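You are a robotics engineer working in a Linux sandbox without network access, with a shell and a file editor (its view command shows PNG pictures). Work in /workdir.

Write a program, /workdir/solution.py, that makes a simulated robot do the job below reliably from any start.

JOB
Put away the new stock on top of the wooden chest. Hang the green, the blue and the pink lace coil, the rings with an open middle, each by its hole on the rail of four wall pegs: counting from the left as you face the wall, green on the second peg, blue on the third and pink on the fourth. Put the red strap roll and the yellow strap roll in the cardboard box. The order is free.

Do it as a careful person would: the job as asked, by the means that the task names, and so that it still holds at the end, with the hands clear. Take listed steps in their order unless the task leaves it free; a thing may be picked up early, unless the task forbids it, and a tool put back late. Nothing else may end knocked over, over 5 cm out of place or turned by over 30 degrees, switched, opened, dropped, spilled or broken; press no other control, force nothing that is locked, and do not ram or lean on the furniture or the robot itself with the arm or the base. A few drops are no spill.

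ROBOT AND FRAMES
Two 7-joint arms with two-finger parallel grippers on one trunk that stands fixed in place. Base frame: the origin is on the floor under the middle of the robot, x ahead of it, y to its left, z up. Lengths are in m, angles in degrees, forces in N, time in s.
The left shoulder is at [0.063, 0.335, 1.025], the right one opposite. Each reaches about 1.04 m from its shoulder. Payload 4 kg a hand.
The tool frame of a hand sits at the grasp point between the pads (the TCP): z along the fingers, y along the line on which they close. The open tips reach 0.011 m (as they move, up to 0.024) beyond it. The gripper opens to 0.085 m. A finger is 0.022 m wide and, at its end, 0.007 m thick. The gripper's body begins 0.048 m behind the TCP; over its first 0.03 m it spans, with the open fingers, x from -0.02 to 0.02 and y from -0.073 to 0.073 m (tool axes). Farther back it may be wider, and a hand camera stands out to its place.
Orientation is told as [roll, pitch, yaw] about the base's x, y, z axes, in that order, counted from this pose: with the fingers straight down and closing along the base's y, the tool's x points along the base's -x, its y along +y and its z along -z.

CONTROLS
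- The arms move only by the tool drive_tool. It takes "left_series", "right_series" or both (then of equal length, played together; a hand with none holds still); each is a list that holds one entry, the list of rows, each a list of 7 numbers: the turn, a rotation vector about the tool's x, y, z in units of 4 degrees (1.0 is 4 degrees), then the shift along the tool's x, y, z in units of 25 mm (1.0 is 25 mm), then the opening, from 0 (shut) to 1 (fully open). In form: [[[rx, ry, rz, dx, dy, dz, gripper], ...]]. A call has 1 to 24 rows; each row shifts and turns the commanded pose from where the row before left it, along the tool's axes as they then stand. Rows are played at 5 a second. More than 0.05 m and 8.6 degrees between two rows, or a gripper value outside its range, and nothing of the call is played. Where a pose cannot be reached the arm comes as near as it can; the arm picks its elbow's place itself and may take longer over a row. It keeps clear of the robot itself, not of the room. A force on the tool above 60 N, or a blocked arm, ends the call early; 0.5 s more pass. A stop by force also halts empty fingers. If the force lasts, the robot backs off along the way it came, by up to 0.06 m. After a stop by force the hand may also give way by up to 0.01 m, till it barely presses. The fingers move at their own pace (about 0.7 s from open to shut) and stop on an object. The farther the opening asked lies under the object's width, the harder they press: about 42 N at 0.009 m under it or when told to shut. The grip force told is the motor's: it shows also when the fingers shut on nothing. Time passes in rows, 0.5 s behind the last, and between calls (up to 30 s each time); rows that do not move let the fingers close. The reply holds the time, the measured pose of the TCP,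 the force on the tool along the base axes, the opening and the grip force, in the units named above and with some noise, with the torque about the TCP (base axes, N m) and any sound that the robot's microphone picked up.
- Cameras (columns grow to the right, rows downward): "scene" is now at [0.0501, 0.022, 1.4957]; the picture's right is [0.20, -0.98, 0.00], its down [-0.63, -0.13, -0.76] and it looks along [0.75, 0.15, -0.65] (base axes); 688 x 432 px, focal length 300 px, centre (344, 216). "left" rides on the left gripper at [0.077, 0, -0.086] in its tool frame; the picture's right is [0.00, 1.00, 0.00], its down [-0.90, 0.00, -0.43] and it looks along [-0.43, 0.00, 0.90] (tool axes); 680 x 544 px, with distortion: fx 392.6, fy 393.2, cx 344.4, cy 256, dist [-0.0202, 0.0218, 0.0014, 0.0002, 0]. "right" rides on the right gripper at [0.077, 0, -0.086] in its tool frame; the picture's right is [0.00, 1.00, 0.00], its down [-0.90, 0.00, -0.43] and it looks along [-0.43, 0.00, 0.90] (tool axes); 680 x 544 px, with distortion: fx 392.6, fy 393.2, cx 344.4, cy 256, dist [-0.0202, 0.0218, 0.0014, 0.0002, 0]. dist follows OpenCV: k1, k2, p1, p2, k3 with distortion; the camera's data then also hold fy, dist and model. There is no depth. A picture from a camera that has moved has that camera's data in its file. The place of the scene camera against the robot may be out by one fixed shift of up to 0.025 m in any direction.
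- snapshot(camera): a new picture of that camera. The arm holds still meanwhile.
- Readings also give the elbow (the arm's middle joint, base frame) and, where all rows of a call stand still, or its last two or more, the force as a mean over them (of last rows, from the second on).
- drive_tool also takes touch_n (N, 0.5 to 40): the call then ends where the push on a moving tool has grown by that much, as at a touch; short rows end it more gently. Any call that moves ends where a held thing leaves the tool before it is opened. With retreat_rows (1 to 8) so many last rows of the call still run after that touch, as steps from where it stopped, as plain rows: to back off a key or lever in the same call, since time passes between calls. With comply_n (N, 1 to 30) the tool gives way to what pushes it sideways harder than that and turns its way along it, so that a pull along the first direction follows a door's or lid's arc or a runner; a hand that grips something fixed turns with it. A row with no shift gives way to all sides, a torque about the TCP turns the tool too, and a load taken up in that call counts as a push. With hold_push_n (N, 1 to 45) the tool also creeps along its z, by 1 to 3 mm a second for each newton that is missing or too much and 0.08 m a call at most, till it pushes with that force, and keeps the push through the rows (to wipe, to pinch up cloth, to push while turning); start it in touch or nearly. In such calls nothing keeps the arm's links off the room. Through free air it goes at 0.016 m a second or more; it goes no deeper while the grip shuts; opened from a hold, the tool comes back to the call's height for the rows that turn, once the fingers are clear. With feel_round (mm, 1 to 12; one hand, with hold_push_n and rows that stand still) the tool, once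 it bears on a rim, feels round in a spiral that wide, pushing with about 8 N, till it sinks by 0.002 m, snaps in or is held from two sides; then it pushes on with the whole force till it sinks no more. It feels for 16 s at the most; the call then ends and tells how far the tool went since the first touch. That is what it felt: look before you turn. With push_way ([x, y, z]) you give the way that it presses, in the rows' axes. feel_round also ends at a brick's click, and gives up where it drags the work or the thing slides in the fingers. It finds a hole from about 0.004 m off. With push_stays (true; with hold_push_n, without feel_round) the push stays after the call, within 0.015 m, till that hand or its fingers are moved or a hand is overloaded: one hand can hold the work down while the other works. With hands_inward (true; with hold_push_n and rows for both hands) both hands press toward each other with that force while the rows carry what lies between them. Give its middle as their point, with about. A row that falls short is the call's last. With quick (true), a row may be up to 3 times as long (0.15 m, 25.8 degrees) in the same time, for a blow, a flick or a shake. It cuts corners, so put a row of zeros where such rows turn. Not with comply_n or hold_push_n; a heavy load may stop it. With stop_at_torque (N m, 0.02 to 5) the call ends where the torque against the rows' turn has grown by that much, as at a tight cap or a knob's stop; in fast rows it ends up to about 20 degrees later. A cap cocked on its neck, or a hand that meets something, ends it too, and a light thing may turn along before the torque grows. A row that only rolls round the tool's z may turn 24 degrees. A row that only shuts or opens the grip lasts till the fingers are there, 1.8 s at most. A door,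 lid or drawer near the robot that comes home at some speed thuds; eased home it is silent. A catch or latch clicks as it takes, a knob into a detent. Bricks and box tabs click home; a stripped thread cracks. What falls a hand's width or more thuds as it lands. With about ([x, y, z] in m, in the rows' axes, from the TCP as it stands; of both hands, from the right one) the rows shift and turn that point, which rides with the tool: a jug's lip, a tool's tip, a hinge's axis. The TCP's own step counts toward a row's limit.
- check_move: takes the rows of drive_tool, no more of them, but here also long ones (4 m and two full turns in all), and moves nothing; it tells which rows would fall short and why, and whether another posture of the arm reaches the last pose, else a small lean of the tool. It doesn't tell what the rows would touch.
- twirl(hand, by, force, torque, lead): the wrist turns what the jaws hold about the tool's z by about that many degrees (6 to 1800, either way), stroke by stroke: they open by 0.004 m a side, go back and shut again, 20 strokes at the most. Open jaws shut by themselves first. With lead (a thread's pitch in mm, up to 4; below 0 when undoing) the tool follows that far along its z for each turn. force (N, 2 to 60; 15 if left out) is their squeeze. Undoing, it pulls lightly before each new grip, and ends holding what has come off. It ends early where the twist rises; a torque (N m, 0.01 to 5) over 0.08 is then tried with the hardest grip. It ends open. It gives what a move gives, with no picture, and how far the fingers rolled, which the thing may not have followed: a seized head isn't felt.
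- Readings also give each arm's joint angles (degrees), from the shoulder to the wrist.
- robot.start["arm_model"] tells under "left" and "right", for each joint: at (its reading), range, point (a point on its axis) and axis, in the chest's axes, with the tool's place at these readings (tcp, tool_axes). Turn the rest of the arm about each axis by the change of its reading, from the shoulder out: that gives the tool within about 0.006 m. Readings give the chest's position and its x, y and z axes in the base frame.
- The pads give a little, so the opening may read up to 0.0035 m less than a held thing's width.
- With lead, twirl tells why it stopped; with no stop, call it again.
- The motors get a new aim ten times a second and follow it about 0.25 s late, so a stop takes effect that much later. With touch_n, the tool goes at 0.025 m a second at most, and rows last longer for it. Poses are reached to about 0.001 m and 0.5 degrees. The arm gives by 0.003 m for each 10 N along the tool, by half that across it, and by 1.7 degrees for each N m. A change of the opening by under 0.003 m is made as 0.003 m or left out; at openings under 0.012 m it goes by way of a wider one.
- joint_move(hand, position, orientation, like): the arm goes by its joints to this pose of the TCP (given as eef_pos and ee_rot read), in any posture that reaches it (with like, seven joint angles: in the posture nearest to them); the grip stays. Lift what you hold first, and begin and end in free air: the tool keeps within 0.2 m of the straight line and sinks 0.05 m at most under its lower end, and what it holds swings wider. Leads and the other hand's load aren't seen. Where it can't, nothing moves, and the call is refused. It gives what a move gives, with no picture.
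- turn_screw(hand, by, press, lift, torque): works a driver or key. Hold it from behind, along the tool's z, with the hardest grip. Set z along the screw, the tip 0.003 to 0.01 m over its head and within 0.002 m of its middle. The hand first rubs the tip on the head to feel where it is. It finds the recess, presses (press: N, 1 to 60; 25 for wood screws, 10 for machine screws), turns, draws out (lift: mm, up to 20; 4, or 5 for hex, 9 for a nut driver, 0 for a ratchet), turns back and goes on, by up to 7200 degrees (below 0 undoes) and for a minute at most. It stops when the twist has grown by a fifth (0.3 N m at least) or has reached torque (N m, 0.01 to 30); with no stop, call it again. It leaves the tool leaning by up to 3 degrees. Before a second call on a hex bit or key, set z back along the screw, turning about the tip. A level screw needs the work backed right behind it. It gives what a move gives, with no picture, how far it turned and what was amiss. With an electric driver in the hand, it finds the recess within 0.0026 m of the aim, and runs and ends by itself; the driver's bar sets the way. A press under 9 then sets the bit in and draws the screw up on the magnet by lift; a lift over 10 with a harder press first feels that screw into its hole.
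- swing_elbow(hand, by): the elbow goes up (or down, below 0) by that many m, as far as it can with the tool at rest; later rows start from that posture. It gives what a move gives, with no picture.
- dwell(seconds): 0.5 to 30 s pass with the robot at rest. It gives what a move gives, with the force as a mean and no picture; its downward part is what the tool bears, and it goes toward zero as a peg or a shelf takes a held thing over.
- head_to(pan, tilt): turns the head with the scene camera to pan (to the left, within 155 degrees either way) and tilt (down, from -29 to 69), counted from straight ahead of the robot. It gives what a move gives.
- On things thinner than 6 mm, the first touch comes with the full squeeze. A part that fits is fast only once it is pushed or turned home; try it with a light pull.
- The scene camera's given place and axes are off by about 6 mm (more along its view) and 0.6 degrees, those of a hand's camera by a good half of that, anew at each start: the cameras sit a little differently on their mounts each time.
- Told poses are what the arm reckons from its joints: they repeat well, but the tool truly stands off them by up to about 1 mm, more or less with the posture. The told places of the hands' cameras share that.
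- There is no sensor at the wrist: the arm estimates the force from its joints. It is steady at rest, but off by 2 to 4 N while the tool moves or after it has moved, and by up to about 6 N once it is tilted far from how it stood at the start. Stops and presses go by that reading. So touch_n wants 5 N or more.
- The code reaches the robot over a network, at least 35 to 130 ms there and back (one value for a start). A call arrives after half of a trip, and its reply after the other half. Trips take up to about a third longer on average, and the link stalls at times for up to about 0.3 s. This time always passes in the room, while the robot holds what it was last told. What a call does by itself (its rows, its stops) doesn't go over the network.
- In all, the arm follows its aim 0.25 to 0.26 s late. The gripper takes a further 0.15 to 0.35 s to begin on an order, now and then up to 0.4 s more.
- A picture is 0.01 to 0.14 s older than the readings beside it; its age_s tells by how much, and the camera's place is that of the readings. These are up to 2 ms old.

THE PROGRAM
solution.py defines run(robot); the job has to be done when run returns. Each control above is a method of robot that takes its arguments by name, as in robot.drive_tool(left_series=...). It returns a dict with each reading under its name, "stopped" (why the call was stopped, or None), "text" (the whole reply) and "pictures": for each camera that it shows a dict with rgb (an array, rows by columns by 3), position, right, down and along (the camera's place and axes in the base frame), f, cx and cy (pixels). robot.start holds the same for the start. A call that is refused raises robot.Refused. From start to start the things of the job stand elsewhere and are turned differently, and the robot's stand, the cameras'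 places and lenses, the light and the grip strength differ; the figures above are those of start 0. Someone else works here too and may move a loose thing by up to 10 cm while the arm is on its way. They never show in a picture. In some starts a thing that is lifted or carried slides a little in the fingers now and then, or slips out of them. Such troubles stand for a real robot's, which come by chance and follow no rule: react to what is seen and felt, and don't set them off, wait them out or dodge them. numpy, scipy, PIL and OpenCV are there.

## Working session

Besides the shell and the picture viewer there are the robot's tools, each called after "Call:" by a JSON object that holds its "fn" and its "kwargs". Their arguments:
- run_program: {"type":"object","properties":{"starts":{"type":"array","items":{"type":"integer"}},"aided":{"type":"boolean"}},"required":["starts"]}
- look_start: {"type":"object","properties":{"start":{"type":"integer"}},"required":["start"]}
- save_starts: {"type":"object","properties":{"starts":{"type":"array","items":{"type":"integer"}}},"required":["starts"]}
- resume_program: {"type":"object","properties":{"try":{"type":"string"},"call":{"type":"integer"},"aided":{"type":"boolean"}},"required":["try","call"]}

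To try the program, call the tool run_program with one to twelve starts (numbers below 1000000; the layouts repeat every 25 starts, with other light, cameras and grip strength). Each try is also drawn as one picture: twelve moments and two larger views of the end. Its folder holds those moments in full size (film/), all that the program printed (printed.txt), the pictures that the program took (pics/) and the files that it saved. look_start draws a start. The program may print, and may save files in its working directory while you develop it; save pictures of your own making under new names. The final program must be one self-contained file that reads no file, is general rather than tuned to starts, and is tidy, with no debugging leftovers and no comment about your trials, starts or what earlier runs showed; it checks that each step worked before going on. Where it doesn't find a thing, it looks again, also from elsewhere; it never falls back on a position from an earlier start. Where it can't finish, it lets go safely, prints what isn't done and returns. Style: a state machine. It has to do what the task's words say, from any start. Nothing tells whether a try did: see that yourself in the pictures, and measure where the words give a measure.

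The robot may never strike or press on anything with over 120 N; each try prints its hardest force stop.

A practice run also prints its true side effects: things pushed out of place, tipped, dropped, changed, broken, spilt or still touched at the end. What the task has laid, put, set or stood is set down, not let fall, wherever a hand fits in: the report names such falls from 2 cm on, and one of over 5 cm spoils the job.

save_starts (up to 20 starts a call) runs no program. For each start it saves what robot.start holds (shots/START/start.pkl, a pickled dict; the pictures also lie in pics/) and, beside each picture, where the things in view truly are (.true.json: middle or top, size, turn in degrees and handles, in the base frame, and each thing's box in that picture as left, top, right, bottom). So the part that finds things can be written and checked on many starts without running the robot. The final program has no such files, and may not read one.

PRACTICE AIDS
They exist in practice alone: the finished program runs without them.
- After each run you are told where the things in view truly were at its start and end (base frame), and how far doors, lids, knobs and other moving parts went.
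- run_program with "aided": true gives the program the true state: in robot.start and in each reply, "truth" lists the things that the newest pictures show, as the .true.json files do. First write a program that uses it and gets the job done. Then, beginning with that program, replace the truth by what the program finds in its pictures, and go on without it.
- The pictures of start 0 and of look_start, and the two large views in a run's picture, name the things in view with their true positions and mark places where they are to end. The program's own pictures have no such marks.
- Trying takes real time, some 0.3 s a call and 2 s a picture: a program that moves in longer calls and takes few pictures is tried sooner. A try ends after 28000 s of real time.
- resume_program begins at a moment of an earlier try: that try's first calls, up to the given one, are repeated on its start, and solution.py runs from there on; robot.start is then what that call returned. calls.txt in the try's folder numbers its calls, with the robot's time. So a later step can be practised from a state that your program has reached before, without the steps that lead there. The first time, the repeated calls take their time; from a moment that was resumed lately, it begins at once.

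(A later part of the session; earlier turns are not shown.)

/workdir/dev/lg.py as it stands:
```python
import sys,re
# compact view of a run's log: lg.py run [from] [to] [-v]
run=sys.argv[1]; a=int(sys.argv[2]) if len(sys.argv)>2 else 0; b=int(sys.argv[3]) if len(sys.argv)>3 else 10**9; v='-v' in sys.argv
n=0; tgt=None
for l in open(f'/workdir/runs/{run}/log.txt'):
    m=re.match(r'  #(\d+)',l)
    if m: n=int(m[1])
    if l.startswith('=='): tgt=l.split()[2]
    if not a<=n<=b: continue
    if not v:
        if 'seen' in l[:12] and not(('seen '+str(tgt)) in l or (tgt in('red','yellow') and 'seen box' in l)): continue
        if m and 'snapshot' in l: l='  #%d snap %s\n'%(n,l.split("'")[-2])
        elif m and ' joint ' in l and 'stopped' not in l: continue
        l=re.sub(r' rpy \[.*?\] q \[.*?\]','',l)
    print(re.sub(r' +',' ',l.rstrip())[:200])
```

Call:
{"fn": "run_program", "kwargs": {"starts": [1,27,28,31,32,33], "aided": true}}

```text
start 1: the program ran to its end; ended at 299 s after 150 calls; force stops 0; side effects: none; picture: runs/016_start1/film.png
truly, at the start (base frame, m): lace coil middle [0.513, 0.051, 0.871], turned -13.0 degrees; third coil peg top [0.835, -0.07, 1.162], turned -90.0 degrees; lace coil middle [0.493, 0.204, 0.871], turned 1.0 degrees; second coil peg top [0.835, 0.09, 1.162], turned -90.0 degrees; lace coil middle [0.541, -0.149, 0.871], turned 62.0 degrees; fourth coil peg top [0.835, -0.23, 1.162], turned -90.0 degrees; wide strap roll middle [0.831, 0.169, 0.869], turned 162.0 degrees; order box middle [0.603, 0.345, 0.885], turned -7.0 degrees; wide strap roll middle [0.854, -0.081, 0.869], turned -32.0 degrees
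truly, at the end (base frame, m): lace coil middle [0.842, -0.069, 1.142], turned 132.0 degrees; third coil peg top [0.835, -0.07, 1.162], turned -90.0 degrees; lace coil middle [0.828, 0.09, 1.143], turned 23.0 degrees; second coil peg top [0.835, 0.09, 1.162], turned -90.0 degrees; lace coil middle [0.855, -0.23, 1.141], turned 22.0 degrees; fourth coil peg top [0.835, -0.23, 1.162], turned -90.0 degrees; wide strap roll middle [0.569, 0.337, 0.873], turned 149.0 degrees; order box middle [0.603, 0.345, 0.885], turned -7.0 degrees; wide strap roll middle [0.655, 0.363, 0.873], turned 45.0 degrees
truly, parts that move: top stock chest drawer slides from 0 (shut) to 343 (open) mm: 0 at the start, 0 to 0 on the way, 0 at the end; second stock chest drawer slides from 0 (shut) to 343 (open) mm: 0 at the start, 0 to 0 on the way, 0 at the end
GRASP: stopped in row 4 (left hand): the held thing left the tool; the commanded pose is now the measured one
HANG: stopped in row 1 (right hand): the held thing left the tool; the commanded pose is now the measured one
HANG: the coil shifted at the peg
RECOVER: stopped in row 1 (right hand): the held thing left the tool; the commanded pose is now the measured one

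start 27: the program ran to its end; ended at 282 s after 128 calls; force stops 0; side effects: none; picture: runs/016_start27/film.png
truly, at the start (base frame, m): lace coil middle [0.594, -0.057, 0.871], turned -117.0 degrees; third coil peg top [0.885, -0.07, 1.162], turned -90.0 degrees; lace coil middle [0.563, 0.1, 0.871], turned -145.0 degrees; second coil peg top [0.885, 0.09, 1.162], turned -90.0 degrees; lace coil middle [0.576, -0.194, 0.871], turned 172.0 degrees; fourth coil peg top [0.885, -0.23, 1.162], turned -90.0 degrees; wide strap roll middle [0.772, -0.102, 0.869], turned 154.0 degrees; order box middle [0.776, 0.26, 0.885], turned -179.0 degrees; wide strap roll middle [0.857, 0.063, 0.869], turned -41.0 degrees
truly, at the end (base frame, m): lace coil middle [0.88, -0.07, 1.146], turned -137.0 degrees; third coil peg top [0.885, -0.07, 1.162], turned -90.0 degrees; lace coil middle [0.88, 0.089, 1.147], turned -79.0 degrees; second coil peg top [0.885, 0.09, 1.162], turned -90.0 degrees; lace coil middle [0.882, -0.231, 1.144], turned 37.0 degrees; fourth coil peg top [0.885, -0.23, 1.162], turned -90.0 degrees; wide strap roll middle [0.746, 0.249, 0.873], turned 145.0 degrees; order box middle [0.776, 0.26, 0.885], turned -179.0 degrees; wide strap roll middle [0.836, 0.249, 0.873], turned -56.0 degrees; small spray bottle middle [0.05, -0.55, 0.872], turned 0.0 degrees; narrow strap roll middle [0.692, -0.21, 0.866], turned 78.0 degrees
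truly, parts that move: top stock chest drawer slides from 0 (shut) to 343 (open) mm: 0 at the start, 0 to 0 on the way, 0 at the end; second stock chest drawer slides from 0 (shut) to 343 (open) mm: 0 at the start, 0 to 0 on the way, 0 at the end
FEEL_TOP: the top was not felt where it was seen

start 28: the program ran to its end; ended at 320 s after 151 calls; force stops 0; side effects: order box tipped; order box was pushed out of place; order box is still touched; picture: runs/016_start28/film.png
truly, at the start (base frame, m): lace coil middle [0.626, 0.009, 0.871], turned -75.0 degrees; third coil peg top [0.935, -0.07, 1.162], turned -90.0 degrees; lace coil middle [0.643, 0.137, 0.871], turned 178.0 degrees; second coil peg top [0.935, 0.09, 1.162], turned -90.0 degrees; lace coil middle [0.629, -0.107, 0.871], turned 90.0 degrees; fourth coil peg top [0.935, -0.23, 1.162], turned -90.0 degrees; wide strap roll middle [0.824, 0.2, 0.869], turned 24.0 degrees; order box middle [0.84, 0.347, 0.885], turned 0.0 degrees; wide strap roll middle [0.915, -0.175, 0.869], turned 146.0 degrees
truly, at the end (base frame, m): lace coil middle [0.928, -0.07, 1.146], turned -3.0 degrees; third coil peg top [0.935, -0.07, 1.162], turned -90.0 degrees; lace coil middle [0.644, 0.136, 0.871], turned 178.0 degrees; second coil peg top [0.935, 0.09, 1.162], turned -90.0 degrees; lace coil middle [0.932, -0.23, 1.143], turned 20.0 degrees; fourth coil peg top [0.935, -0.23, 1.162], turned -90.0 degrees; wide strap roll middle [0.359, 0.328, 0.984], turned 0.0 degrees; order box middle [0.334, 0.328, 1.05], turned -1.0 degrees; wide strap roll middle [0.915, -0.175, 0.869], turned 146.0 degrees; small spray bottle middle [0.1, -0.55, 0.872], turned 0.0 degrees
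truly, parts that move: top stock chest drawer slides from 0 (shut) to 343 (open) mm: 0 at the start, 0 to 0 on the way, 0 at the end; second stock chest drawer slides from 0 (shut) to 343 (open) mm: 0 at the start, 0 to 0 on the way, 0 at the end
AIM: the green one is not under the hand
AIM: the green one is not under the hand
AIM: the green one is not under the hand
AIM: the green one is not under the hand
AIM: the green one is not under the hand
AIM: the green one is not under the hand
AIM: the green one is not under the hand
AIM: the green one is not under the hand
AIM: the green one is not under the hand
AIM: the green one is not under the hand
Not done: the red strap roll
Not done: the yellow strap roll
Not done: the green lace coil

start 31: the program ran to its end; ended at 455 s after 215 calls; force stops 0; side effects: none; picture: runs/016_start31/film.png
truly, at the start (base frame, m): lace coil middle [0.55, -0.055, 0.871], turned 180.0 degrees; third coil peg top [0.885, -0.12, 1.162], turned -90.0 degrees; lace coil middle [0.551, 0.047, 0.871], turned 36.0 degrees; second coil peg top [0.885, 0.04, 1.162], turned -90.0 degrees; lace coil middle [0.54, -0.222, 0.871], turned 104.0 degrees; fourth coil peg top [0.885, -0.28, 1.162], turned -90.0 degrees; wide strap roll middle [0.657, -0.142, 0.869], turned -69.0 degrees; order box middle [0.626, 0.262, 0.885], turned 47.0 degrees; wide strap roll middle [0.868, -0.254, 0.869], turned -155.0 degrees
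truly, at the end (base frame, m): lace coil middle [0.883, -0.119, 1.145], turned 58.0 degrees; third coil peg top [0.885, -0.12, 1.162], turned -90.0 degrees; lace coil middle [0.873, 0.041, 1.144], turned -19.0 degrees; second coil peg top [0.885, 0.04, 1.162], turned -90.0 degrees; lace coil middle [0.882, -0.279, 1.146], turned 101.0 degrees; fourth coil peg top [0.885, -0.28, 1.162], turned -90.0 degrees; wide strap roll middle [0.665, 0.298, 0.873], turned -99.0 degrees; order box middle [0.626, 0.262, 0.885], turned 47.0 degrees; wide strap roll middle [0.607, 0.225, 0.873], turned -120.0 degrees; narrow strap roll middle [0.688, -0.26, 0.866], turned 78.0 degrees
truly, parts that move: top stock chest drawer slides from 0 (shut) to 343 (open) mm: 0 at the start, 0 to 0 on the way, 0 at the end; second stock chest drawer slides from 0 (shut) to 343 (open) mm: 0 at the start, 0 to 0 on the way, 0 at the end; bench power switch turns from -14 (shut) to 14 (open) degrees: -14 at the start, -14 to -14 on the way, -14 at the end
GRASP: the red one has moved
BOX: stopped in row 10 (left hand): the held thing left the tool; the commanded pose is now the measured one
No way to grasp the red one as it seems to lie
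No way to grasp the red one as it seems to lie
AIM: the pink one is not under the hand
No way to grasp the red one as it seems to lie
AIM: the pink one is not under the hand
No way to grasp the red one as it seems to lie
AIM: the pink one is not under the hand

start 32: the program ran to its end; ended at 272 s after 131 calls; force stops 0; side effects: none; picture: runs/016_start32/film.png
truly, at the start (base frame, m): lace coil middle [0.584, -0.084, 0.871], turned 54.0 degrees; third coil peg top [0.885, -0.07, 1.162], turned -90.0 degrees; lace coil middle [0.557, 0.132, 0.871], turned -84.0 degrees; second coil peg top [0.885, 0.09, 1.162], turned -90.0 degrees; lace coil middle [0.605, -0.265, 0.871], turned 57.0 degrees; fourth coil peg top [0.885, -0.23, 1.162], turned -90.0 degrees; wide strap roll middle [0.715, 0.079, 0.869], turned 42.0 degrees; order box middle [0.732, 0.312, 0.885], turned -87.0 degrees; wide strap roll middle [0.881, -0.082, 0.869], turned 87.0 degrees
truly, at the end (base frame, m): lace coil middle [0.881, -0.069, 1.143], turned 150.0 degrees; third coil peg top [0.885, -0.07, 1.162], turned -90.0 degrees; lace coil middle [0.88, 0.09, 1.143], turned 25.0 degrees; second coil peg top [0.885, 0.09, 1.162], turned -90.0 degrees; lace coil middle [0.879, -0.23, 1.144], turned 18.0 degrees; fourth coil peg top [0.885, -0.23, 1.162], turned -90.0 degrees; wide strap roll middle [0.735, 0.251, 0.873], turned -14.0 degrees; order box middle [0.732, 0.312, 0.885], turned -87.0 degrees; wide strap roll middle [0.743, 0.343, 0.873], turned 134.0 degrees; small spray bottle middle [0.05, -0.55, 0.872], turned 0.0 degrees
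truly, parts that move: top stock chest drawer slides from 0 (shut) to 343 (open) mm: 0 at the start, 0 to 0 on the way, 0 at the end; second stock chest drawer slides from 0 (shut) to 343 (open) mm: 0 at the start, 0 to 0 on the way, 0 at the end

start 33: the program ran to its end; ended at 299 s after 140 calls; force stops 0; side effects: none; picture: runs/016_start33/film.png
truly, at the start (base frame, m): lace coil middle [0.529, -0.048, 0.871], turned 118.0 degrees; third coil peg top [0.835, -0.12, 1.162], turned -90.0 degrees; lace coil middle [0.532, 0.082, 0.871], turned -151.0 degrees; second coil peg top [0.835, 0.04, 1.162], turned -90.0 degrees; lace coil middle [0.515, -0.203, 0.871], turned -158.0 degrees; fourth coil peg top [0.835, -0.28, 1.162], turned -90.0 degrees; wide strap roll middle [0.788, -0.018, 0.869], turned 159.0 degrees; order box middle [0.776, 0.135, 0.885], turned -171.0 degrees; wide strap roll middle [0.837, -0.327, 0.869], turned -131.0 degrees
truly, at the end (base frame, m): lace coil middle [0.83, -0.121, 1.146], turned -85.0 degrees; third coil peg top [0.835, -0.12, 1.162], turned -90.0 degrees; lace coil middle [0.829, 0.04, 1.146], turned 16.0 degrees; second coil peg top [0.835, 0.04, 1.162], turned -90.0 degrees; lace coil middle [0.831, -0.281, 1.144], turned -3.0 degrees; fourth coil peg top [0.835, -0.28, 1.162], turned -90.0 degrees; wide strap roll middle [0.738, 0.119, 0.873], turned -177.0 degrees; order box middle [0.776, 0.135, 0.885], turned -171.0 degrees; wide strap roll middle [0.811, 0.152, 0.873], turned -95.0 degrees; narrow strap roll middle [0.639, -0.26, 0.866], turned 78.0 degrees
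truly, parts that move: top stock chest drawer slides from 0 (shut) to 343 (open) mm: 0 at the start, 0 to 0 on the way, 0 at the end; second stock chest drawer slides from 0 (shut) to 343 (open) mm: 0 at the start, 0 to 0 on the way, 0 at the end; bench power switch turns from -14 (shut) to 14 (open) degrees: -14 at the start, -14 to -14 on the way, -14 at the end
HANG: the coil shifted at the peg
```

```bash
cd /workdir; python3 dev/lg.py 016_start28 26 62 | cut -c1-210
```

```text
 #26 59.4 drive r p [0.6824, -0.26, 0.9624] F [-0.7, -0.2, -0.2] gap 0.0852
 room [1.0023 0.0108 0.859 ] 0.08849639406317068 [ 0.8956 0.2522 1.1588 0.8943 0.0908 1.1588 0.895 -0.0697 1.1588 0.8964 -0.2309 1.1588] {'left': array([0.0023, 0.001 , 0.0073]), 'right': array([-0.00
== SURVEY None call 26
 #27 62.5 drive r p [0.3301, -0.3305, 1.1001] F [1.1, -0.3, 0.0] gap 0.0852
 #28 snap scene
== CHOOSE None call 28
== AIM red call 28
 plan grasp cost 6.9 left [0.8281 0.2024 0.8773] heading 25 tilt 30 open 0.085 direct True (1.3s)
 #29 69.0 drive l p [0.8271, 0.2027, 0.9584] F [-0.1, 0.2, 0.2] gap 0.0852
 #30 snap left
 seen red [0.824 0.2013 0.8683] yaw 180 lean 0 mf 0.3 dbt 3.1 * | true [0.824, 0.2, 0.869] yaw 24 tilt 0 err [-0. 1.3 -0.7]
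 plan grasp cost 5.3 left [0.8249 0.2017 0.8773] heading 25 tilt 30 open 0.085 direct True (1.1s)
 #31 71.2 drive l p [0.8254, 0.2023, 0.9562] F [-0.1, 0.3, 0.1] gap 0.0852
 #32 snap left
 seen red [0.8238 0.2014 0.8684] yaw 180 lean 0 mf 0.3 dbt 3.0 * | true [0.824, 0.2, 0.869] yaw 24 tilt 0 err [-0.2 1.4 -0.6]
== GRASP red call 32
 #33 75.6 drive l p [0.8247, 0.2024, 0.8766] F [-0.1, 0.9, 0.4] gap 0.0852
 #34 snap left
 in hand [-0.0062 0.0009 0.0068] level tilt 30 yaw 28 | true [0.824, 0.2, 0.869] yaw 24 tilt 0 err [-0.7 0.8 -1.4]
 #35 77.7 drive l p [0.825, 0.202, 0.8786] F [-0.5, 1.4, 3.5] gap 0.0744
 #36 79.0 drive l p [0.8246, 0.2019, 0.9553] F [1.5, 0.1, -1.4] gap 0.0744
== BOX red call 36
 plan boxing cost 3.6 [0.7847 0.3486 0.8803] heading 1 tilt 30 open 0.085 direct True (0.2s)
 #37 81.6 drive l p [0.786, 0.347, 0.9597] F [-0.6, 0.1, -0.2] gap 0.0744
 #38 snap left
 in hand [-0.0064 -0.0007 0.0071] level tilt 28 yaw 19 | true [0.785, 0.347, 0.95] yaw 0 tilt 0 err [-1. 0.7 0.4]
 seen box [0.8427 0.3494 0.8842] yaw 1 lean 0 mf 0.6 dbt 8.4 (kept) | true [0.84, 0.347, 0.885] yaw 0 tilt 0 err [ 2.7 2.4 -0.8]
 #39 86.7 drive l p [0.7847, 0.3492, 0.8884] F [-0.5, 1.4, 1.6] gap 0.0744
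 #40 89.7 drive l p [0.7843, 0.3493, 0.8828] F [-0.3, 1.4, 2.4] gap 0.0744 stopped in row 12 (left hand): the force on the tool changed by as much as was asked; the commanded pose now lies on the row'
 #41 95.7 drive l p [0.7843, 0.3493, 0.8827] F [-0.5, 1.3, 1.1] gap 0.0812
 #42 97.0 drive l p [0.7845, 0.3491, 0.9594] F [0.3, 0.8, -1.3] gap 0.0812
== SURVEY red call 42
 #43 100.4 drive l p [0.3302, 0.3285, 1.1008] F [0.5, 1.6, -1.4] gap 0.0812
 #44 snap scene
 seen red [0.576 0.4522 0.868 ] yaw 180 lean 0 mf 2.2 dbt 24.3 * | true [0.418, 0.327, 1.058] yaw 179 tilt 21 err [ 158. 125.2 -190. ]
== CHOOSE red call 44
== AIM green call 44
 plan grasp cost 2.5 left [0.6439 0.1371 0.8759] heading -15 tilt 0 open 0.085 direct True (0.3s)
 #45 105.5 drive l p [0.6441, 0.1376, 0.957] F [-1.1, 0.8, 0.0] gap 0.0812
 #46 snap left
!! SETBACK AIM the green one is not under the hand
== RECOVER green call 46
 #47 108.0 drive l p [0.644, 0.1376, 0.9559] F [-1.3, 0.8, 0.0] gap 0.0812
 #48 109.2 drive l p [0.644, 0.1376, 0.9559] F [-1.3, 0.7, 0.2] gap 0.0812
== SURVEY green call 48
 #49 112.3 drive l p [0.328, 0.3298, 1.0983] F [0.0, -0.5, -0.1] gap 0.0812
 #50 snap scene
 seen green [0.6462 0.1375 0.87 ] yaw 13 lean 0 mf 0.5 dbt 14.3 * | true [0.643, 0.137, 0.871] yaw 178 tilt 0 err [ 3.2 0.5 -1. ]
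== CHOOSE green call 50
== AIM green call 50
 plan grasp cost 2.5 left [0.6462 0.1375 0.8759] heading 10 tilt 0 open 0.085 direct True (0.4s)
 #51 116.8 drive l p [0.647, 0.1359, 0.9553] F [-1.5, 1.2, 0.4] gap 0.0812
 #52 snap left
!! SETBACK AIM the green one is not under the hand
== RECOVER green call 52
 #53 118.6 drive l p [0.6459, 0.1361, 0.9552] F [-1.1, 0.5, 0.0] gap 0.0812
 #54 119.8 drive l p [0.646, 0.1361, 0.9552] F [-1.2, 0.6, 0.0] gap 0.0812
== SURVEY green call 54
 #55 122.8 drive l p [0.3288, 0.3302, 1.098] F [-1.6, 0.5, 0.9] gap 0.0812
 #56 snap scene
 seen green [0.6467 0.1374 0.87 ] yaw 11 lean 0 mf 0.5 dbt 14.1 * | true [0.643, 0.137, 0.871] yaw 178 tilt 0 err [ 3.7 0.4 -1. ]
== CHOOSE green call 56
== AIM green call 56
 plan grasp cost 2.5 left [0.6467 0.1374 0.8759] heading 10 tilt 0 open 0.085 direct True (0.4s)
 #57 127.3 drive l p [0.6465, 0.1362, 0.9546] F [-1.2, 1.6, 0.2] gap 0.0812
 #58 snap left
!! SETBACK AIM the green one is not under the hand
== RECOVER green call 58
 #59 129.2 drive l p [0.6463, 0.1364, 0.9551] F [-1.1, 1.8, 0.5] gap 0.0812
 #60 130.3 drive l p [0.6462, 0.1362, 0.9554] F [-1.1, 1.9, 0.4] gap 0.0812
== SURVEY green call 60
 #61 133.3 drive l p [0.3287, 0.3297, 1.0982] F [1.9, 2.2, 0.2] gap 0.0812
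 #62 snap scene
 seen green [0.6461 0.1375 0.87 ] yaw 7 lean 0 mf 0.6 dbt 14.3 * | true [0.643, 0.137, 0.871] yaw 178 tilt 0 err [ 3.1 0.5 -1. ]
== CHOOSE green call 62
== AIM blue call 62
 plan grasp cost 4.1 right [0.6266 0.0092 0.8739] heading 100 tilt 0 open 0.085 direct True (0.3s)
```

View /workdir/runs/016_start28/film.png

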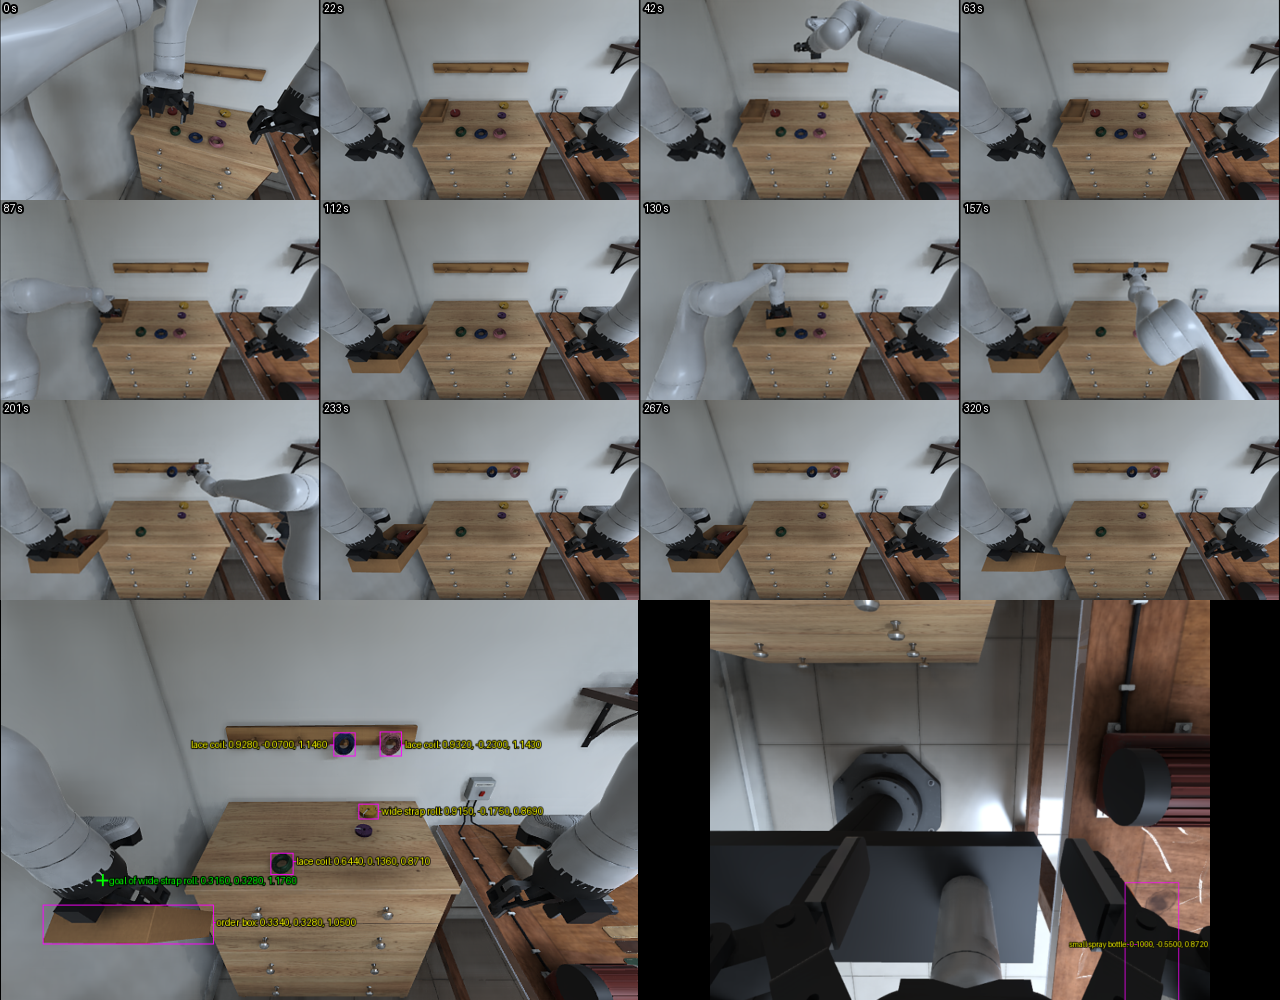

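```bash
cd /workdir && python3 dev/lg.py 016_start27 19 36 | cut -c1-230; echo ------; grep -n "SETBACK" runs/016_start{1,31,33}/log.txt | cut -c1-150; python3 dev/lg.py 016_start31 28 110 | cut -c1-170 | grep -v "snap"
```

```text
 #19 snap right
 room [0.9497 0.0116 0.8575] 0.1497230028296599 [ 0.8429 0.2516 1.1599 0.8415 0.0912 1.1599 0.8421 -0.0684 1.1599 0.8441 -0.229 1.1599] {'left': array([ 0.0014, 0.0011, -0.0003]), 'right': array([ 0.0
== FEEL_TOP None call 19
 #20 45.8 drive r p [0.6604, -0.0186, 0.9606] F [-0.1, 0.5, -0.3] gap 0.0851
 #21 snap right
 #22 49.3 drive r p [0.6606, -0.0187, 0.9611] F [-0.2, 0.5, -0.4] gap 0.0
 #23 52.7 drive r p [0.6597, -0.0185, 0.8942] F [-0.8, 0.6, -0.4] gap 0.0
 #24 54.7 drive r p [0.66, -0.0179, 0.893] F [-0.8, 1.1, 0.5] gap 0.0 stopped in row 6 (right hand): the force on the tool changed by as much as was asked; the commanded pose now lies on the row's lin
 #25 56.1 drive r p [0.6589, -0.0195, 0.9618] F [-0.9, 0.8, -0.8] gap 0.0
 #26 58.1 drive r p [0.659, -0.0195, 0.9621] F [-0.9, 0.7, -0.8] gap 0.0848
!! SETBACK FEEL_TOP the top was not felt where it was seen
 room [0.9497 0.0116 0.8575] 0.1497230028296599 [ 0.8429 0.2516 1.1599 0.8415 0.0912 1.1599 0.8421 -0.0684 1.1599 0.8441 -0.229 1.1599] {'left': array([ 0.0014, 0.0011, -0.0003]), 'right': array([ 0.0
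== RECOVER None call 26
 #27 59.4 drive r p [0.659, -0.0196, 0.9621] F [-0.8, 0.6, -0.8] gap 0.0848
 #28 60.6 drive r p [0.659, -0.0196, 0.9621] F [-0.9, 0.7, -0.9] gap 0.0848
== FEEL_TOP None call 28
 #29 64.1 drive r p [0.3313, -0.3306, 1.1003] F [-0.1, 1.2, 0.1] gap 0.0848
 #30 65.0 swing r p [0.3314, -0.3304, 1.1] F [-0.7, 1.1, 0.2] gap 0.0848
 #31 68.2 drive l p [0.5686, 0.2512, 0.9625] F [-0.4, 0.7, 1.2] gap 0.0851
 #32 snap left
 #33 71.4 drive l p [0.5686, 0.2511, 0.9623] F [-0.5, 0.8, 1.2] gap 0.0
 #34 74.8 drive l p [0.5682, 0.2511, 0.8927] F [-0.4, 0.3, 0.8] gap 0.0
 #35 77.9 drive l p [0.5681, 0.2511, 0.8845] F [-1.2, -0.9, 2.2] gap 0.0 stopped in row 12 (left hand): the force on the tool changed by as much as was asked; the commanded pose now lies on the row's 
 #36 80.1 drive l p [0.5691, 0.2498, 0.9607] F [1.0, 0.4, 1.5] gap 0.0
------
runs/016_start1/log.txt:159:!! SETBACK GRASP stopped in row 4 (left hand): the held thing left the tool; the commanded pose is now the measured one
runs/016_start1/log.txt:283:!! SETBACK HANG stopped in row 1 (right hand): the held thing left the tool; the commanded pose is now the measured one
runs/016_start1/log.txt:323:!! SETBACK HANG the coil shifted at the peg
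runs/016_start1/log.txt:326:!! SETBACK RECOVER stopped in row 1 (right hand): the held thing left the tool; the commanded pose is now the measured one
runs/016_start31/log.txt:74:!! SETBACK GRASP the red one has moved
runs/016_start31/log.txt:112:!! SETBACK BOX stopped in row 10 (left hand): the held thing left the tool; the commanded pose is now the measured one
runs/016_start31/log.txt:330:!! SETBACK AIM the pink one is not under the hand
runs/016_start31/log.txt:364:!! SETBACK AIM the pink one is not under the hand
runs/016_start31/log.txt:400:!! SETBACK AIM the pink one is not under the hand
runs/016_start33/log.txt:199:!! SETBACK HANG the coil shifted at the peg
== CHOOSE None call 28
== AIM red call 28
 plan grasp cost 3.3 left [ 0.6611 -0.1455 0.8778] heading -10 tilt 20 open 0.085 direct True (2.7s)
 #29 67.7 drive l p [0.6606, -0.1456, 0.9564] F [1.8, 0.0, -0.3] gap 0.0851
 seen red [ 0.6558 -0.1428 0.869 ] yaw 180 lean 0 mf 0.3 dbt 3.5 * | true [0.657, -0.142, 0.869] yaw 111 tilt 0 err [-1.2 -0.8 0. ]
 plan grasp cost 1.6 left [ 0.6575 -0.1431 0.8778] heading -10 tilt 20 open 0.085 direct True (1.3s)
 #31 70.0 drive l p [0.6572, -0.1429, 0.9584] F [0.9, 0.7, -1.8] gap 0.0851
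 seen red [ 0.6556 -0.1424 0.8692] yaw 180 lean 0 mf 0.3 dbt 3.4 * | true [0.657, -0.142, 0.869] yaw 111 tilt 0 err [-1.4 -0.4 0.2]
== GRASP red call 32
 #33 74.6 drive l p [0.6585, -0.1428, 0.8771] F [1.1, 0.4, -1.0] gap 0.0851
 in hand [0.0475 0.0247 0.0272] level tilt 20 yaw 169 | true [0.709, -0.176, 0.869] yaw 113 tilt 0 err [-1.7 -0.4 -1.2]
!! SETBACK GRASP the red one has moved
== RECOVER red call 34
 #35 76.3 drive l p [0.6584, -0.1429, 0.8774] F [1.0, 0.2, -1.0] gap 0.0851
 #36 78.0 drive l p [0.6584, -0.1433, 0.9609] F [0.5, 0.7, 0.8] gap 0.0851
 #37 79.1 drive l p [0.6583, -0.1433, 0.9607] F [0.1, 0.5, 0.0] gap 0.0851
== SURVEY red call 37
 #38 83.1 drive l p [0.3266, 0.3291, 1.0989] F [-0.2, 1.6, 0.5] gap 0.0851
 seen box [0.6263 0.261 0.884 ] yaw 46 lean 0 mf 0.7 dbt 7.0 (kept) | true [0.626, 0.262, 0.885] yaw 47 tilt 0 err [ 0.3 -1. -1. ]
 seen red [ 0.7144 -0.1811 0.8692] yaw 0 lean 0 mf 0.7 dbt 14.6 * | true [0.709, -0.176, 0.869] yaw 113 tilt 0 err [ 5.4 -5.1 0.2]
== CHOOSE red call 39
== AIM red call 39
 plan grasp cost 4.6 left [ 0.715 -0.1819 0.8785] heading -55 tilt 30 open 0.085 direct True (1.5s)
 #40 90.2 drive l p [0.715, -0.1831, 0.9584] F [0.2, 0.7, -1.0] gap 0.0851
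 seen red [ 0.7083 -0.1765 0.8691] yaw 0 lean 0 mf 0.3 dbt 3.1 * | true [0.709, -0.176, 0.869] yaw 113 tilt 0 err [-0.7 -0.5 0.1]
 plan grasp cost 2.1 left [ 0.7089 -0.1773 0.8785] heading -55 tilt 30 open 0.085 direct True (0.6s)
 #42 92.2 drive l p [0.709, -0.1772, 0.9585] F [2.0, 0.1, -0.5] gap 0.0851
 seen red [ 0.7079 -0.1766 0.8692] yaw 180 lean 0 mf 0.3 dbt 3.1 * | true [0.709, -0.176, 0.869] yaw 113 tilt 0 err [-1.1 -0.6 0.2]
== GRASP red call 43
 #44 96.7 drive l p [0.7084, -0.1781, 0.8773] F [2.0, 0.9, -1.8] gap 0.0851
 in hand [-0.0062 -0.0008 0.0075] level tilt 30 yaw 121 | true [0.709, -0.176, 0.869] yaw 113 tilt 0 err [-0.9 -0.3 -1.4]
 #46 98.9 drive l p [0.7083, -0.1783, 0.8783] F [1.6, 1.4, -0.1] gap 0.0745
 #47 100.4 drive l p [0.7087, -0.1769, 0.9574] F [0.7, 1.0, -2.1] gap 0.0745
== BOX red call 47
 plan boxing cost 0.6 [0.6078 0.2223 0.8809] heading -74 tilt 30 open 0.085 direct True (0.6s)
 #48 103.8 drive l p [0.6314, 0.1313, 0.9588] F [0.2, -0.6, 0.0] gap 0.0 stopped in row 10 (left hand): the held thing left the tool; the commanded pose is now the measur
!! SETBACK BOX stopped in row 10 (left hand): the held thing left the tool; the commanded pose is now the measured one
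== RECOVER red call 48
 #49 104.9 drive l p [0.6314, 0.1313, 0.9588] F [0.1, -0.3, 0.4] gap 0.0
 #50 106.5 drive l p [0.6314, 0.1313, 0.9588] F [0.1, -0.3, 0.1] gap 0.012
 #51 108.6 drive l p [0.6314, 0.1313, 0.9588] F [0.0, -0.4, 0.2] gap 0.0851
== SURVEY red call 51
 #52 112.2 drive l p [0.3297, 0.3304, 1.1004] F [0.9, 1.4, -0.6] gap 0.0851
 seen box [0.6263 0.261 0.884 ] yaw 46 lean 0 mf 0.7 dbt 7.0 (kept) | true [0.626, 0.262, 0.885] yaw 47 tilt 0 err [ 0.3 -1. -1. ]
 seen red [0.6587 0.0662 0.8692] yaw 180 lean 0 mf 0.5 dbt 12.8 * | true [0.65, 0.071, 0.869] yaw 90 tilt 0 err [ 8.7 -4.8 0.2]
== CHOOSE red call 53
== AIM red call 53
 plan grasp cost 1.8 left [0.6587 0.0662 0.8749] heading -5 tilt 0 open 0.085 direct True (1.4s)
 #54 117.8 drive l p [0.6587, 0.0664, 0.9519] F [0.4, 0.5, -0.4] gap 0.0851
 seen red [0.647 0.0693 0.8691] yaw 180 lean 0 mf 0.6 dbt 5.2 * | true [0.65, 0.071, 0.869] yaw 90 tilt 0 err [-3. -1.7 0.1]
 plan grasp cost 21.2 left [0.6451 0.0666 0.8781] heading 55 tilt 50 open 0.085 direct False (0.3s)
 #56 123.0 drive l p [0.6456, 0.0673, 0.959] F [2.8, 0.2, -0.5] gap 0.0851
 seen box [0.6294 0.2625 0.8827] yaw 47 lean 0 mf 0.6 dbt 8.4 * | true [0.626, 0.262, 0.885] yaw 47 tilt 0 err [ 3.4 0.5 -2.3]
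 seen red [0.6504 0.0706 0.8692] yaw 0 lean 0 mf 0.2 dbt 3.0 * | true [0.65, 0.071, 0.869] yaw 90 tilt 0 err [ 0.4 -0.4 0.2]
 plan grasp None
== CHOOSE red call 57
== AIM yellow call 57
 plan grasp cost 9.3 right [ 0.8672 -0.2541 0.8785] heading 10 tilt 30 open 0.085 direct True (0.4s)
 #58 128.3 drive l p [0.3299, 0.3307, 1.1686] F [0.6, 1.0, -1.4] gap 0.0851
 #59 129.3 drive l p [0.3296, 0.331, 1.1001] F [0.0, 0.7, 0.4] gap 0.0851
 #60 133.8 drive r p [0.8671, -0.2552, 0.9589] F [-1.0, 1.2, -1.3] gap 0.0851
 seen yellow [ 0.869 -0.2555 0.8696] yaw 0 lean 0 mf 0.4 dbt 3.3 * | true [0.868, -0.254, 0.869] yaw 25 tilt 0 err [ 1. -1.5 0.6]
 plan grasp cost 6.5 right [ 0.87 -0.2558 0.8785] heading -15 tilt 30 open 0.085 direct True (0.4s)
 #62 136.3 drive r p [0.8698, -0.2545, 0.9578] F [-0.7, -1.5, -0.9] gap 0.0851
 seen yellow [ 0.8682 -0.2553 0.8693] yaw 180 lean 0 mf 0.4 dbt 3.4 * | true [0.868, -0.254, 0.869] yaw 25 tilt 0 err [ 0.2 -1.3 0.3]
== GRASP yellow call 63
 #64 141.4 drive r p [0.87, -0.256, 0.8779] F [-1.2, -0.9, 0.6] gap 0.0851
 in hand [-0.0063 -0.0012 0.0066] level tilt 30 yaw 163 | true [0.868, -0.254, 0.869] yaw 25 tilt 0 err [ 0.2 -0.3 -0. ]
 #66 143.4 drive r p [0.8705, -0.2556, 0.8798] F [-1.7, -0.6, 3.0] gap 0.0753
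 #67 144.8 drive r p [0.8688, -0.2559, 0.9566] F [-1.5, -0.7, -1.5] gap 0.0753
== BOX yellow call 67
 plan boxing cost 4.9 [0.6334 0.2476 0.8787] heading 17 tilt 30 open 0.085 direct True (0.1s)
 #68 149.5 drive r p [0.6358, 0.2477, 0.9587] F [-1.5, 0.5, 0.6] gap 0.0745
 in hand [-0.0117 0.0009 0.0082] level tilt 25 yaw 161 | true [0.63, 0.246, 0.942] yaw 60 tilt 1 err [ 0.3 -0.9 3.8]
 seen box [0.6268 0.2606 0.8846] yaw 47 lean 0 mf 0.2 dbt 3.6 * | true [0.626, 0.262, 0.885] yaw 47 tilt 0 err [ 0.8 -1.4 -0.4]
 plan boxing cost 4.7 [0.6146 0.2261 0.8847] heading 17 tilt 25 open 0.085 direct True (0.3s)
 #70 151.3 drive r p [0.6146, 0.2261, 0.9645] F [-1.9, 0.0, -0.1] gap 0.0745
 in hand [-0.0122 0.001 0.0089] level tilt 25 yaw 162 | true [0.607, 0.224, 0.948] yaw 60 tilt 5 err [ 0.9 -1. 3.3]
 seen box [0.6267 0.2603 0.8854] yaw 47 lean 0 mf 0.1 dbt 3.8 * | true [0.626, 0.262, 0.885] yaw 47 tilt 0 err [ 0.7 -1.7 0.4]
 #72 156.8 drive r p [0.6141, 0.2263, 0.8937] F [1.0, 0.3, 1.6] gap 0.0745
 #73 159.3 drive r p [0.6146, 0.2271, 0.8902] F [-0.6, 0.6, 1.2] gap 0.0745 stopped in row 10 (right hand): the force on the tool changed by as much as was asked; the com
 #74 160.9 drive r p [0.6146, 0.2271, 0.8903] F [-0.6, 0.4, 0.7] gap 0.0851
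 #75 162.2 drive r p [0.6151, 0.2257, 0.9637] F [-0.3, -1.4, -2.7] gap 0.0851
== SURVEY yellow call 75
 #76 166.8 drive r p [0.3297, -0.3297, 1.0997] F [-0.1, -0.9, 0.7] gap 0.0851
 seen box [0.6267 0.2603 0.8854] yaw 47 lean 0 mf 0.1 dbt 3.8 (kept) | true [0.626, 0.262, 0.885] yaw 47 tilt 0 err [ 0.7 -1.7 0.4]
 seen yellow [0.608 0.224 0.8771] yaw 33 lean 1 mf 0.0 dbt 4.0 (kept) | true [0.607, 0.224, 0.873] yaw 60 tilt 0 err [1. 0. 4.1]
== CHOOSE yellow call 77
== AIM green call 77
 plan grasp cost 2.8 left [0.5538 0.0434 0.8771] heading 25 tilt 0 open 0.085 direct True (0.4s)
 #78 172.2 drive l p [0.5535, 0.0437, 0.9573] F [-0.5, 0.0, -2.3] gap 0.0851
 seen green [0.5496 0.0457 0.8701] yaw 45 lean 0 mf 0.4 dbt 3.4 * | true [0.551, 0.047, 0.871] yaw 36 tilt 0 err [-1.4 -1.3 -0.9]
 plan grasp cost 1.7 left [0.5496 0.0457 0.8771] heading 40 tilt 0 open 0.085 direct True (0.3s)
 #80 174.6 drive l p [0.5492, 0.0468, 0.9576] F [-0.2, -0.9, -1.3] gap 0.0851
 seen green [0.5501 0.0454 0.8704] yaw 45 lean 0 mf 0.6 dbt 3.7 * | true [0.551, 0.047, 0.871] yaw 36 tilt 0 err [-0.9 -1.6 -0.6]
== GRASP green call 81
 #82 179.8 drive l p [0.5501, 0.0449, 0.8775] F [-0.7, 0.2, -0.9] gap 0.0851
 in hand [-0.0023 -0.0008 0.0103] level tilt -0 yaw 174 | true [0.551, 0.047, 0.871] yaw 36 tilt 0 err [-3.2 -3. -3.7]
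 #84 182.3 drive l p [0.5502, 0.0452, 0.8783] F [-0.7, 0.4, -1.0] gap 0.0689
 #85 184.4 drive l p [0.5502, 0.0447, 0.9554] F [-0.3, -1.1, -1.8] gap 0.0689
== HANG green call 85
 plan hanging cost 1.0 [0.8691 0.0379 1.158 ] heading -0 tilt 82 open 0.085 direct True (0.0s)
 #86 188.8 drive l p [0.7842, 0.0388, 1.1703] F [5.4, 0.8, -0.6] gap 0.068
 #87 191.9 swing l p [0.7844, 0.0392, 1.1696] F [4.2, 0.4, 0.8] gap 0.068
 in hand [-0.0007 0.0009 0.0086] level tilt 8 yaw 2 | true [0.789, 0.039, 1.171] yaw 157 tilt 81 err [ 3.8 -0.8 -3.3]
 plan hanging cost 0.5 [0.8703 0.0388 1.1549] heading -0 tilt 90 open 0.085 direct True (0.0s)
 #89 193.5 drive l p [0.7863, 0.0386, 1.1667] F [4.8, -1.7, -0.6] gap 0.068
 in hand [-0.0007 0.0008 0.0081] level tilt 8 yaw 2 | true [0.79, 0.039, 1.168] yaw 99 tilt 89 err [ 4.4 -1.3 -2. ]
 plan hanging cost 0.6 [0.8708 0.0387 1.155 ] heading -0 tilt 90 open 0.085 direct True (0.0s)
 #91 198.2 drive l p [0.8706, 0.0392, 1.1544] F [4.5, 0.0, -1.3] gap 0.068
 in hand [0.0002 0.0012 0.0082] level tilt 6 yaw 2 | true [0.875, 0.04, 1.157] yaw 98 tilt 89 err [ 3.8 -2. -2.3]
 #93 203.1 drive l p [0.8718, 0.0403, 1.1416] F [3.6, 0.0, 1.3] gap 0.068 stopped in row 19 (left hand): the force on the tool changed by as much as was asked; the comman
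 #94 205.4 drive l p [0.8713, 0.0385, 1.1421] F [6.2, -0.3, -0.6] gap 0.0851
 #95 206.9 drive l p [0.7864, 0.0393, 1.1551] F [5.5, -1.3, 0.2] gap 0.0851
== SURVEY green call 95
 #96 212.1 drive l p [0.3298, 0.3267, 1.1022] F [0.7, 0.9, 0.1] gap 0.0851
 #97 212.9 swing l p [0.3298, 0.3267, 1.1022] F [0.6, 0.8, 0.2] gap 0.0851
 seen green [0.8795 0.0372 1.1424] yaw 162 lean 84 mf 0.0 dbt 4.0 (kept) | true [0.873, 0.041, 1.144] yaw 161 tilt 85 err [ 6.5 -3.8 -1.6]
== CHOOSE green call 98
== AIM blue call 98
 plan grasp cost 2.4 right [ 0.5489 -0.0552 0.8751] heading 0 tilt 0 open 0.085 direct True (0.3s)
 #99 217.8 drive r p [0.5492, -0.0561, 0.9564] F [-0.5, -0.5, 1.8] gap 0.0851
 seen blue [ 0.5501 -0.0564 0.8716] yaw 178 lean 0 mf 0.2 dbt 2.9 * | true [0.55, -0.055, 0.871] yaw 0 tilt 0 err [ 0.1 -1.4 0.6]
 plan grasp cost 1.6 right [ 0.5501 -0.0564 0.8751] heading 0 tilt 0 open 0.085 direct True (0.2s)
 #101 220.3 drive r p [0.5502, -0.0552, 0.9544] F [0.8, -2.0, -0.2] gap 0.0851
 seen blue [ 0.5503 -0.0562 0.8716] yaw 178 lean 0 mf 0.2 dbt 2.9 * | true [0.55, -0.055, 0.871] yaw 0 tilt 0 err [ 0.3 -1.2 0.6]
== GRASP blue call 102
 #103 224.9 drive r p [0.5504, -0.0565, 0.8737] F [-1.0, -2.2, 1.7] gap 0.0851
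 in hand [-0.0001 -0.0006 0.0038] level tilt -0 yaw 6 | true [0.55, -0.055, 0.871] yaw 0 tilt 0 err [ 0.2 -0.8 -1.1]
 #105 227.3 drive r p [0.5503, -0.0565, 0.8755] F [-1.2, -1.5, 3.4] gap 0.0753
 #106 228.7 drive r p [0.5495, -0.0569, 0.9536] F [-0.2, -0.5, -0.3] gap 0.0753
== HANG blue call 106
 plan hanging cost 1.2 [ 0.8746 -0.1225 1.155 ] heading -0 tilt 82 open 0.085 direct True (0.0s)
 #107 232.6 drive r p [0.7905, -0.1223, 1.1669] F [-1.6, 1.2, -0.9] gap 0.0753
 #108 234.1 swing r p [0.7906, -0.1224, 1.1666] F [-3.4, 1.1, -1.5] gap 0.0753
 in hand [0.0007 0.0002 0.0044] level tilt -1 yaw 8 | true [0.795, -0.122, 1.166] yaw 176 tilt 82 err [ 0. -0.6 0.7]
 plan hanging cost 1.1 [ 0.8739 -0.1223 1.1543] heading -0 tilt 81 open 0.085 direct True (0.0s)
 #110 238.8 drive r p [0.8745, -0.1232, 1.154] F [-3.4, 0.4, -2.1] gap 0.0753
```

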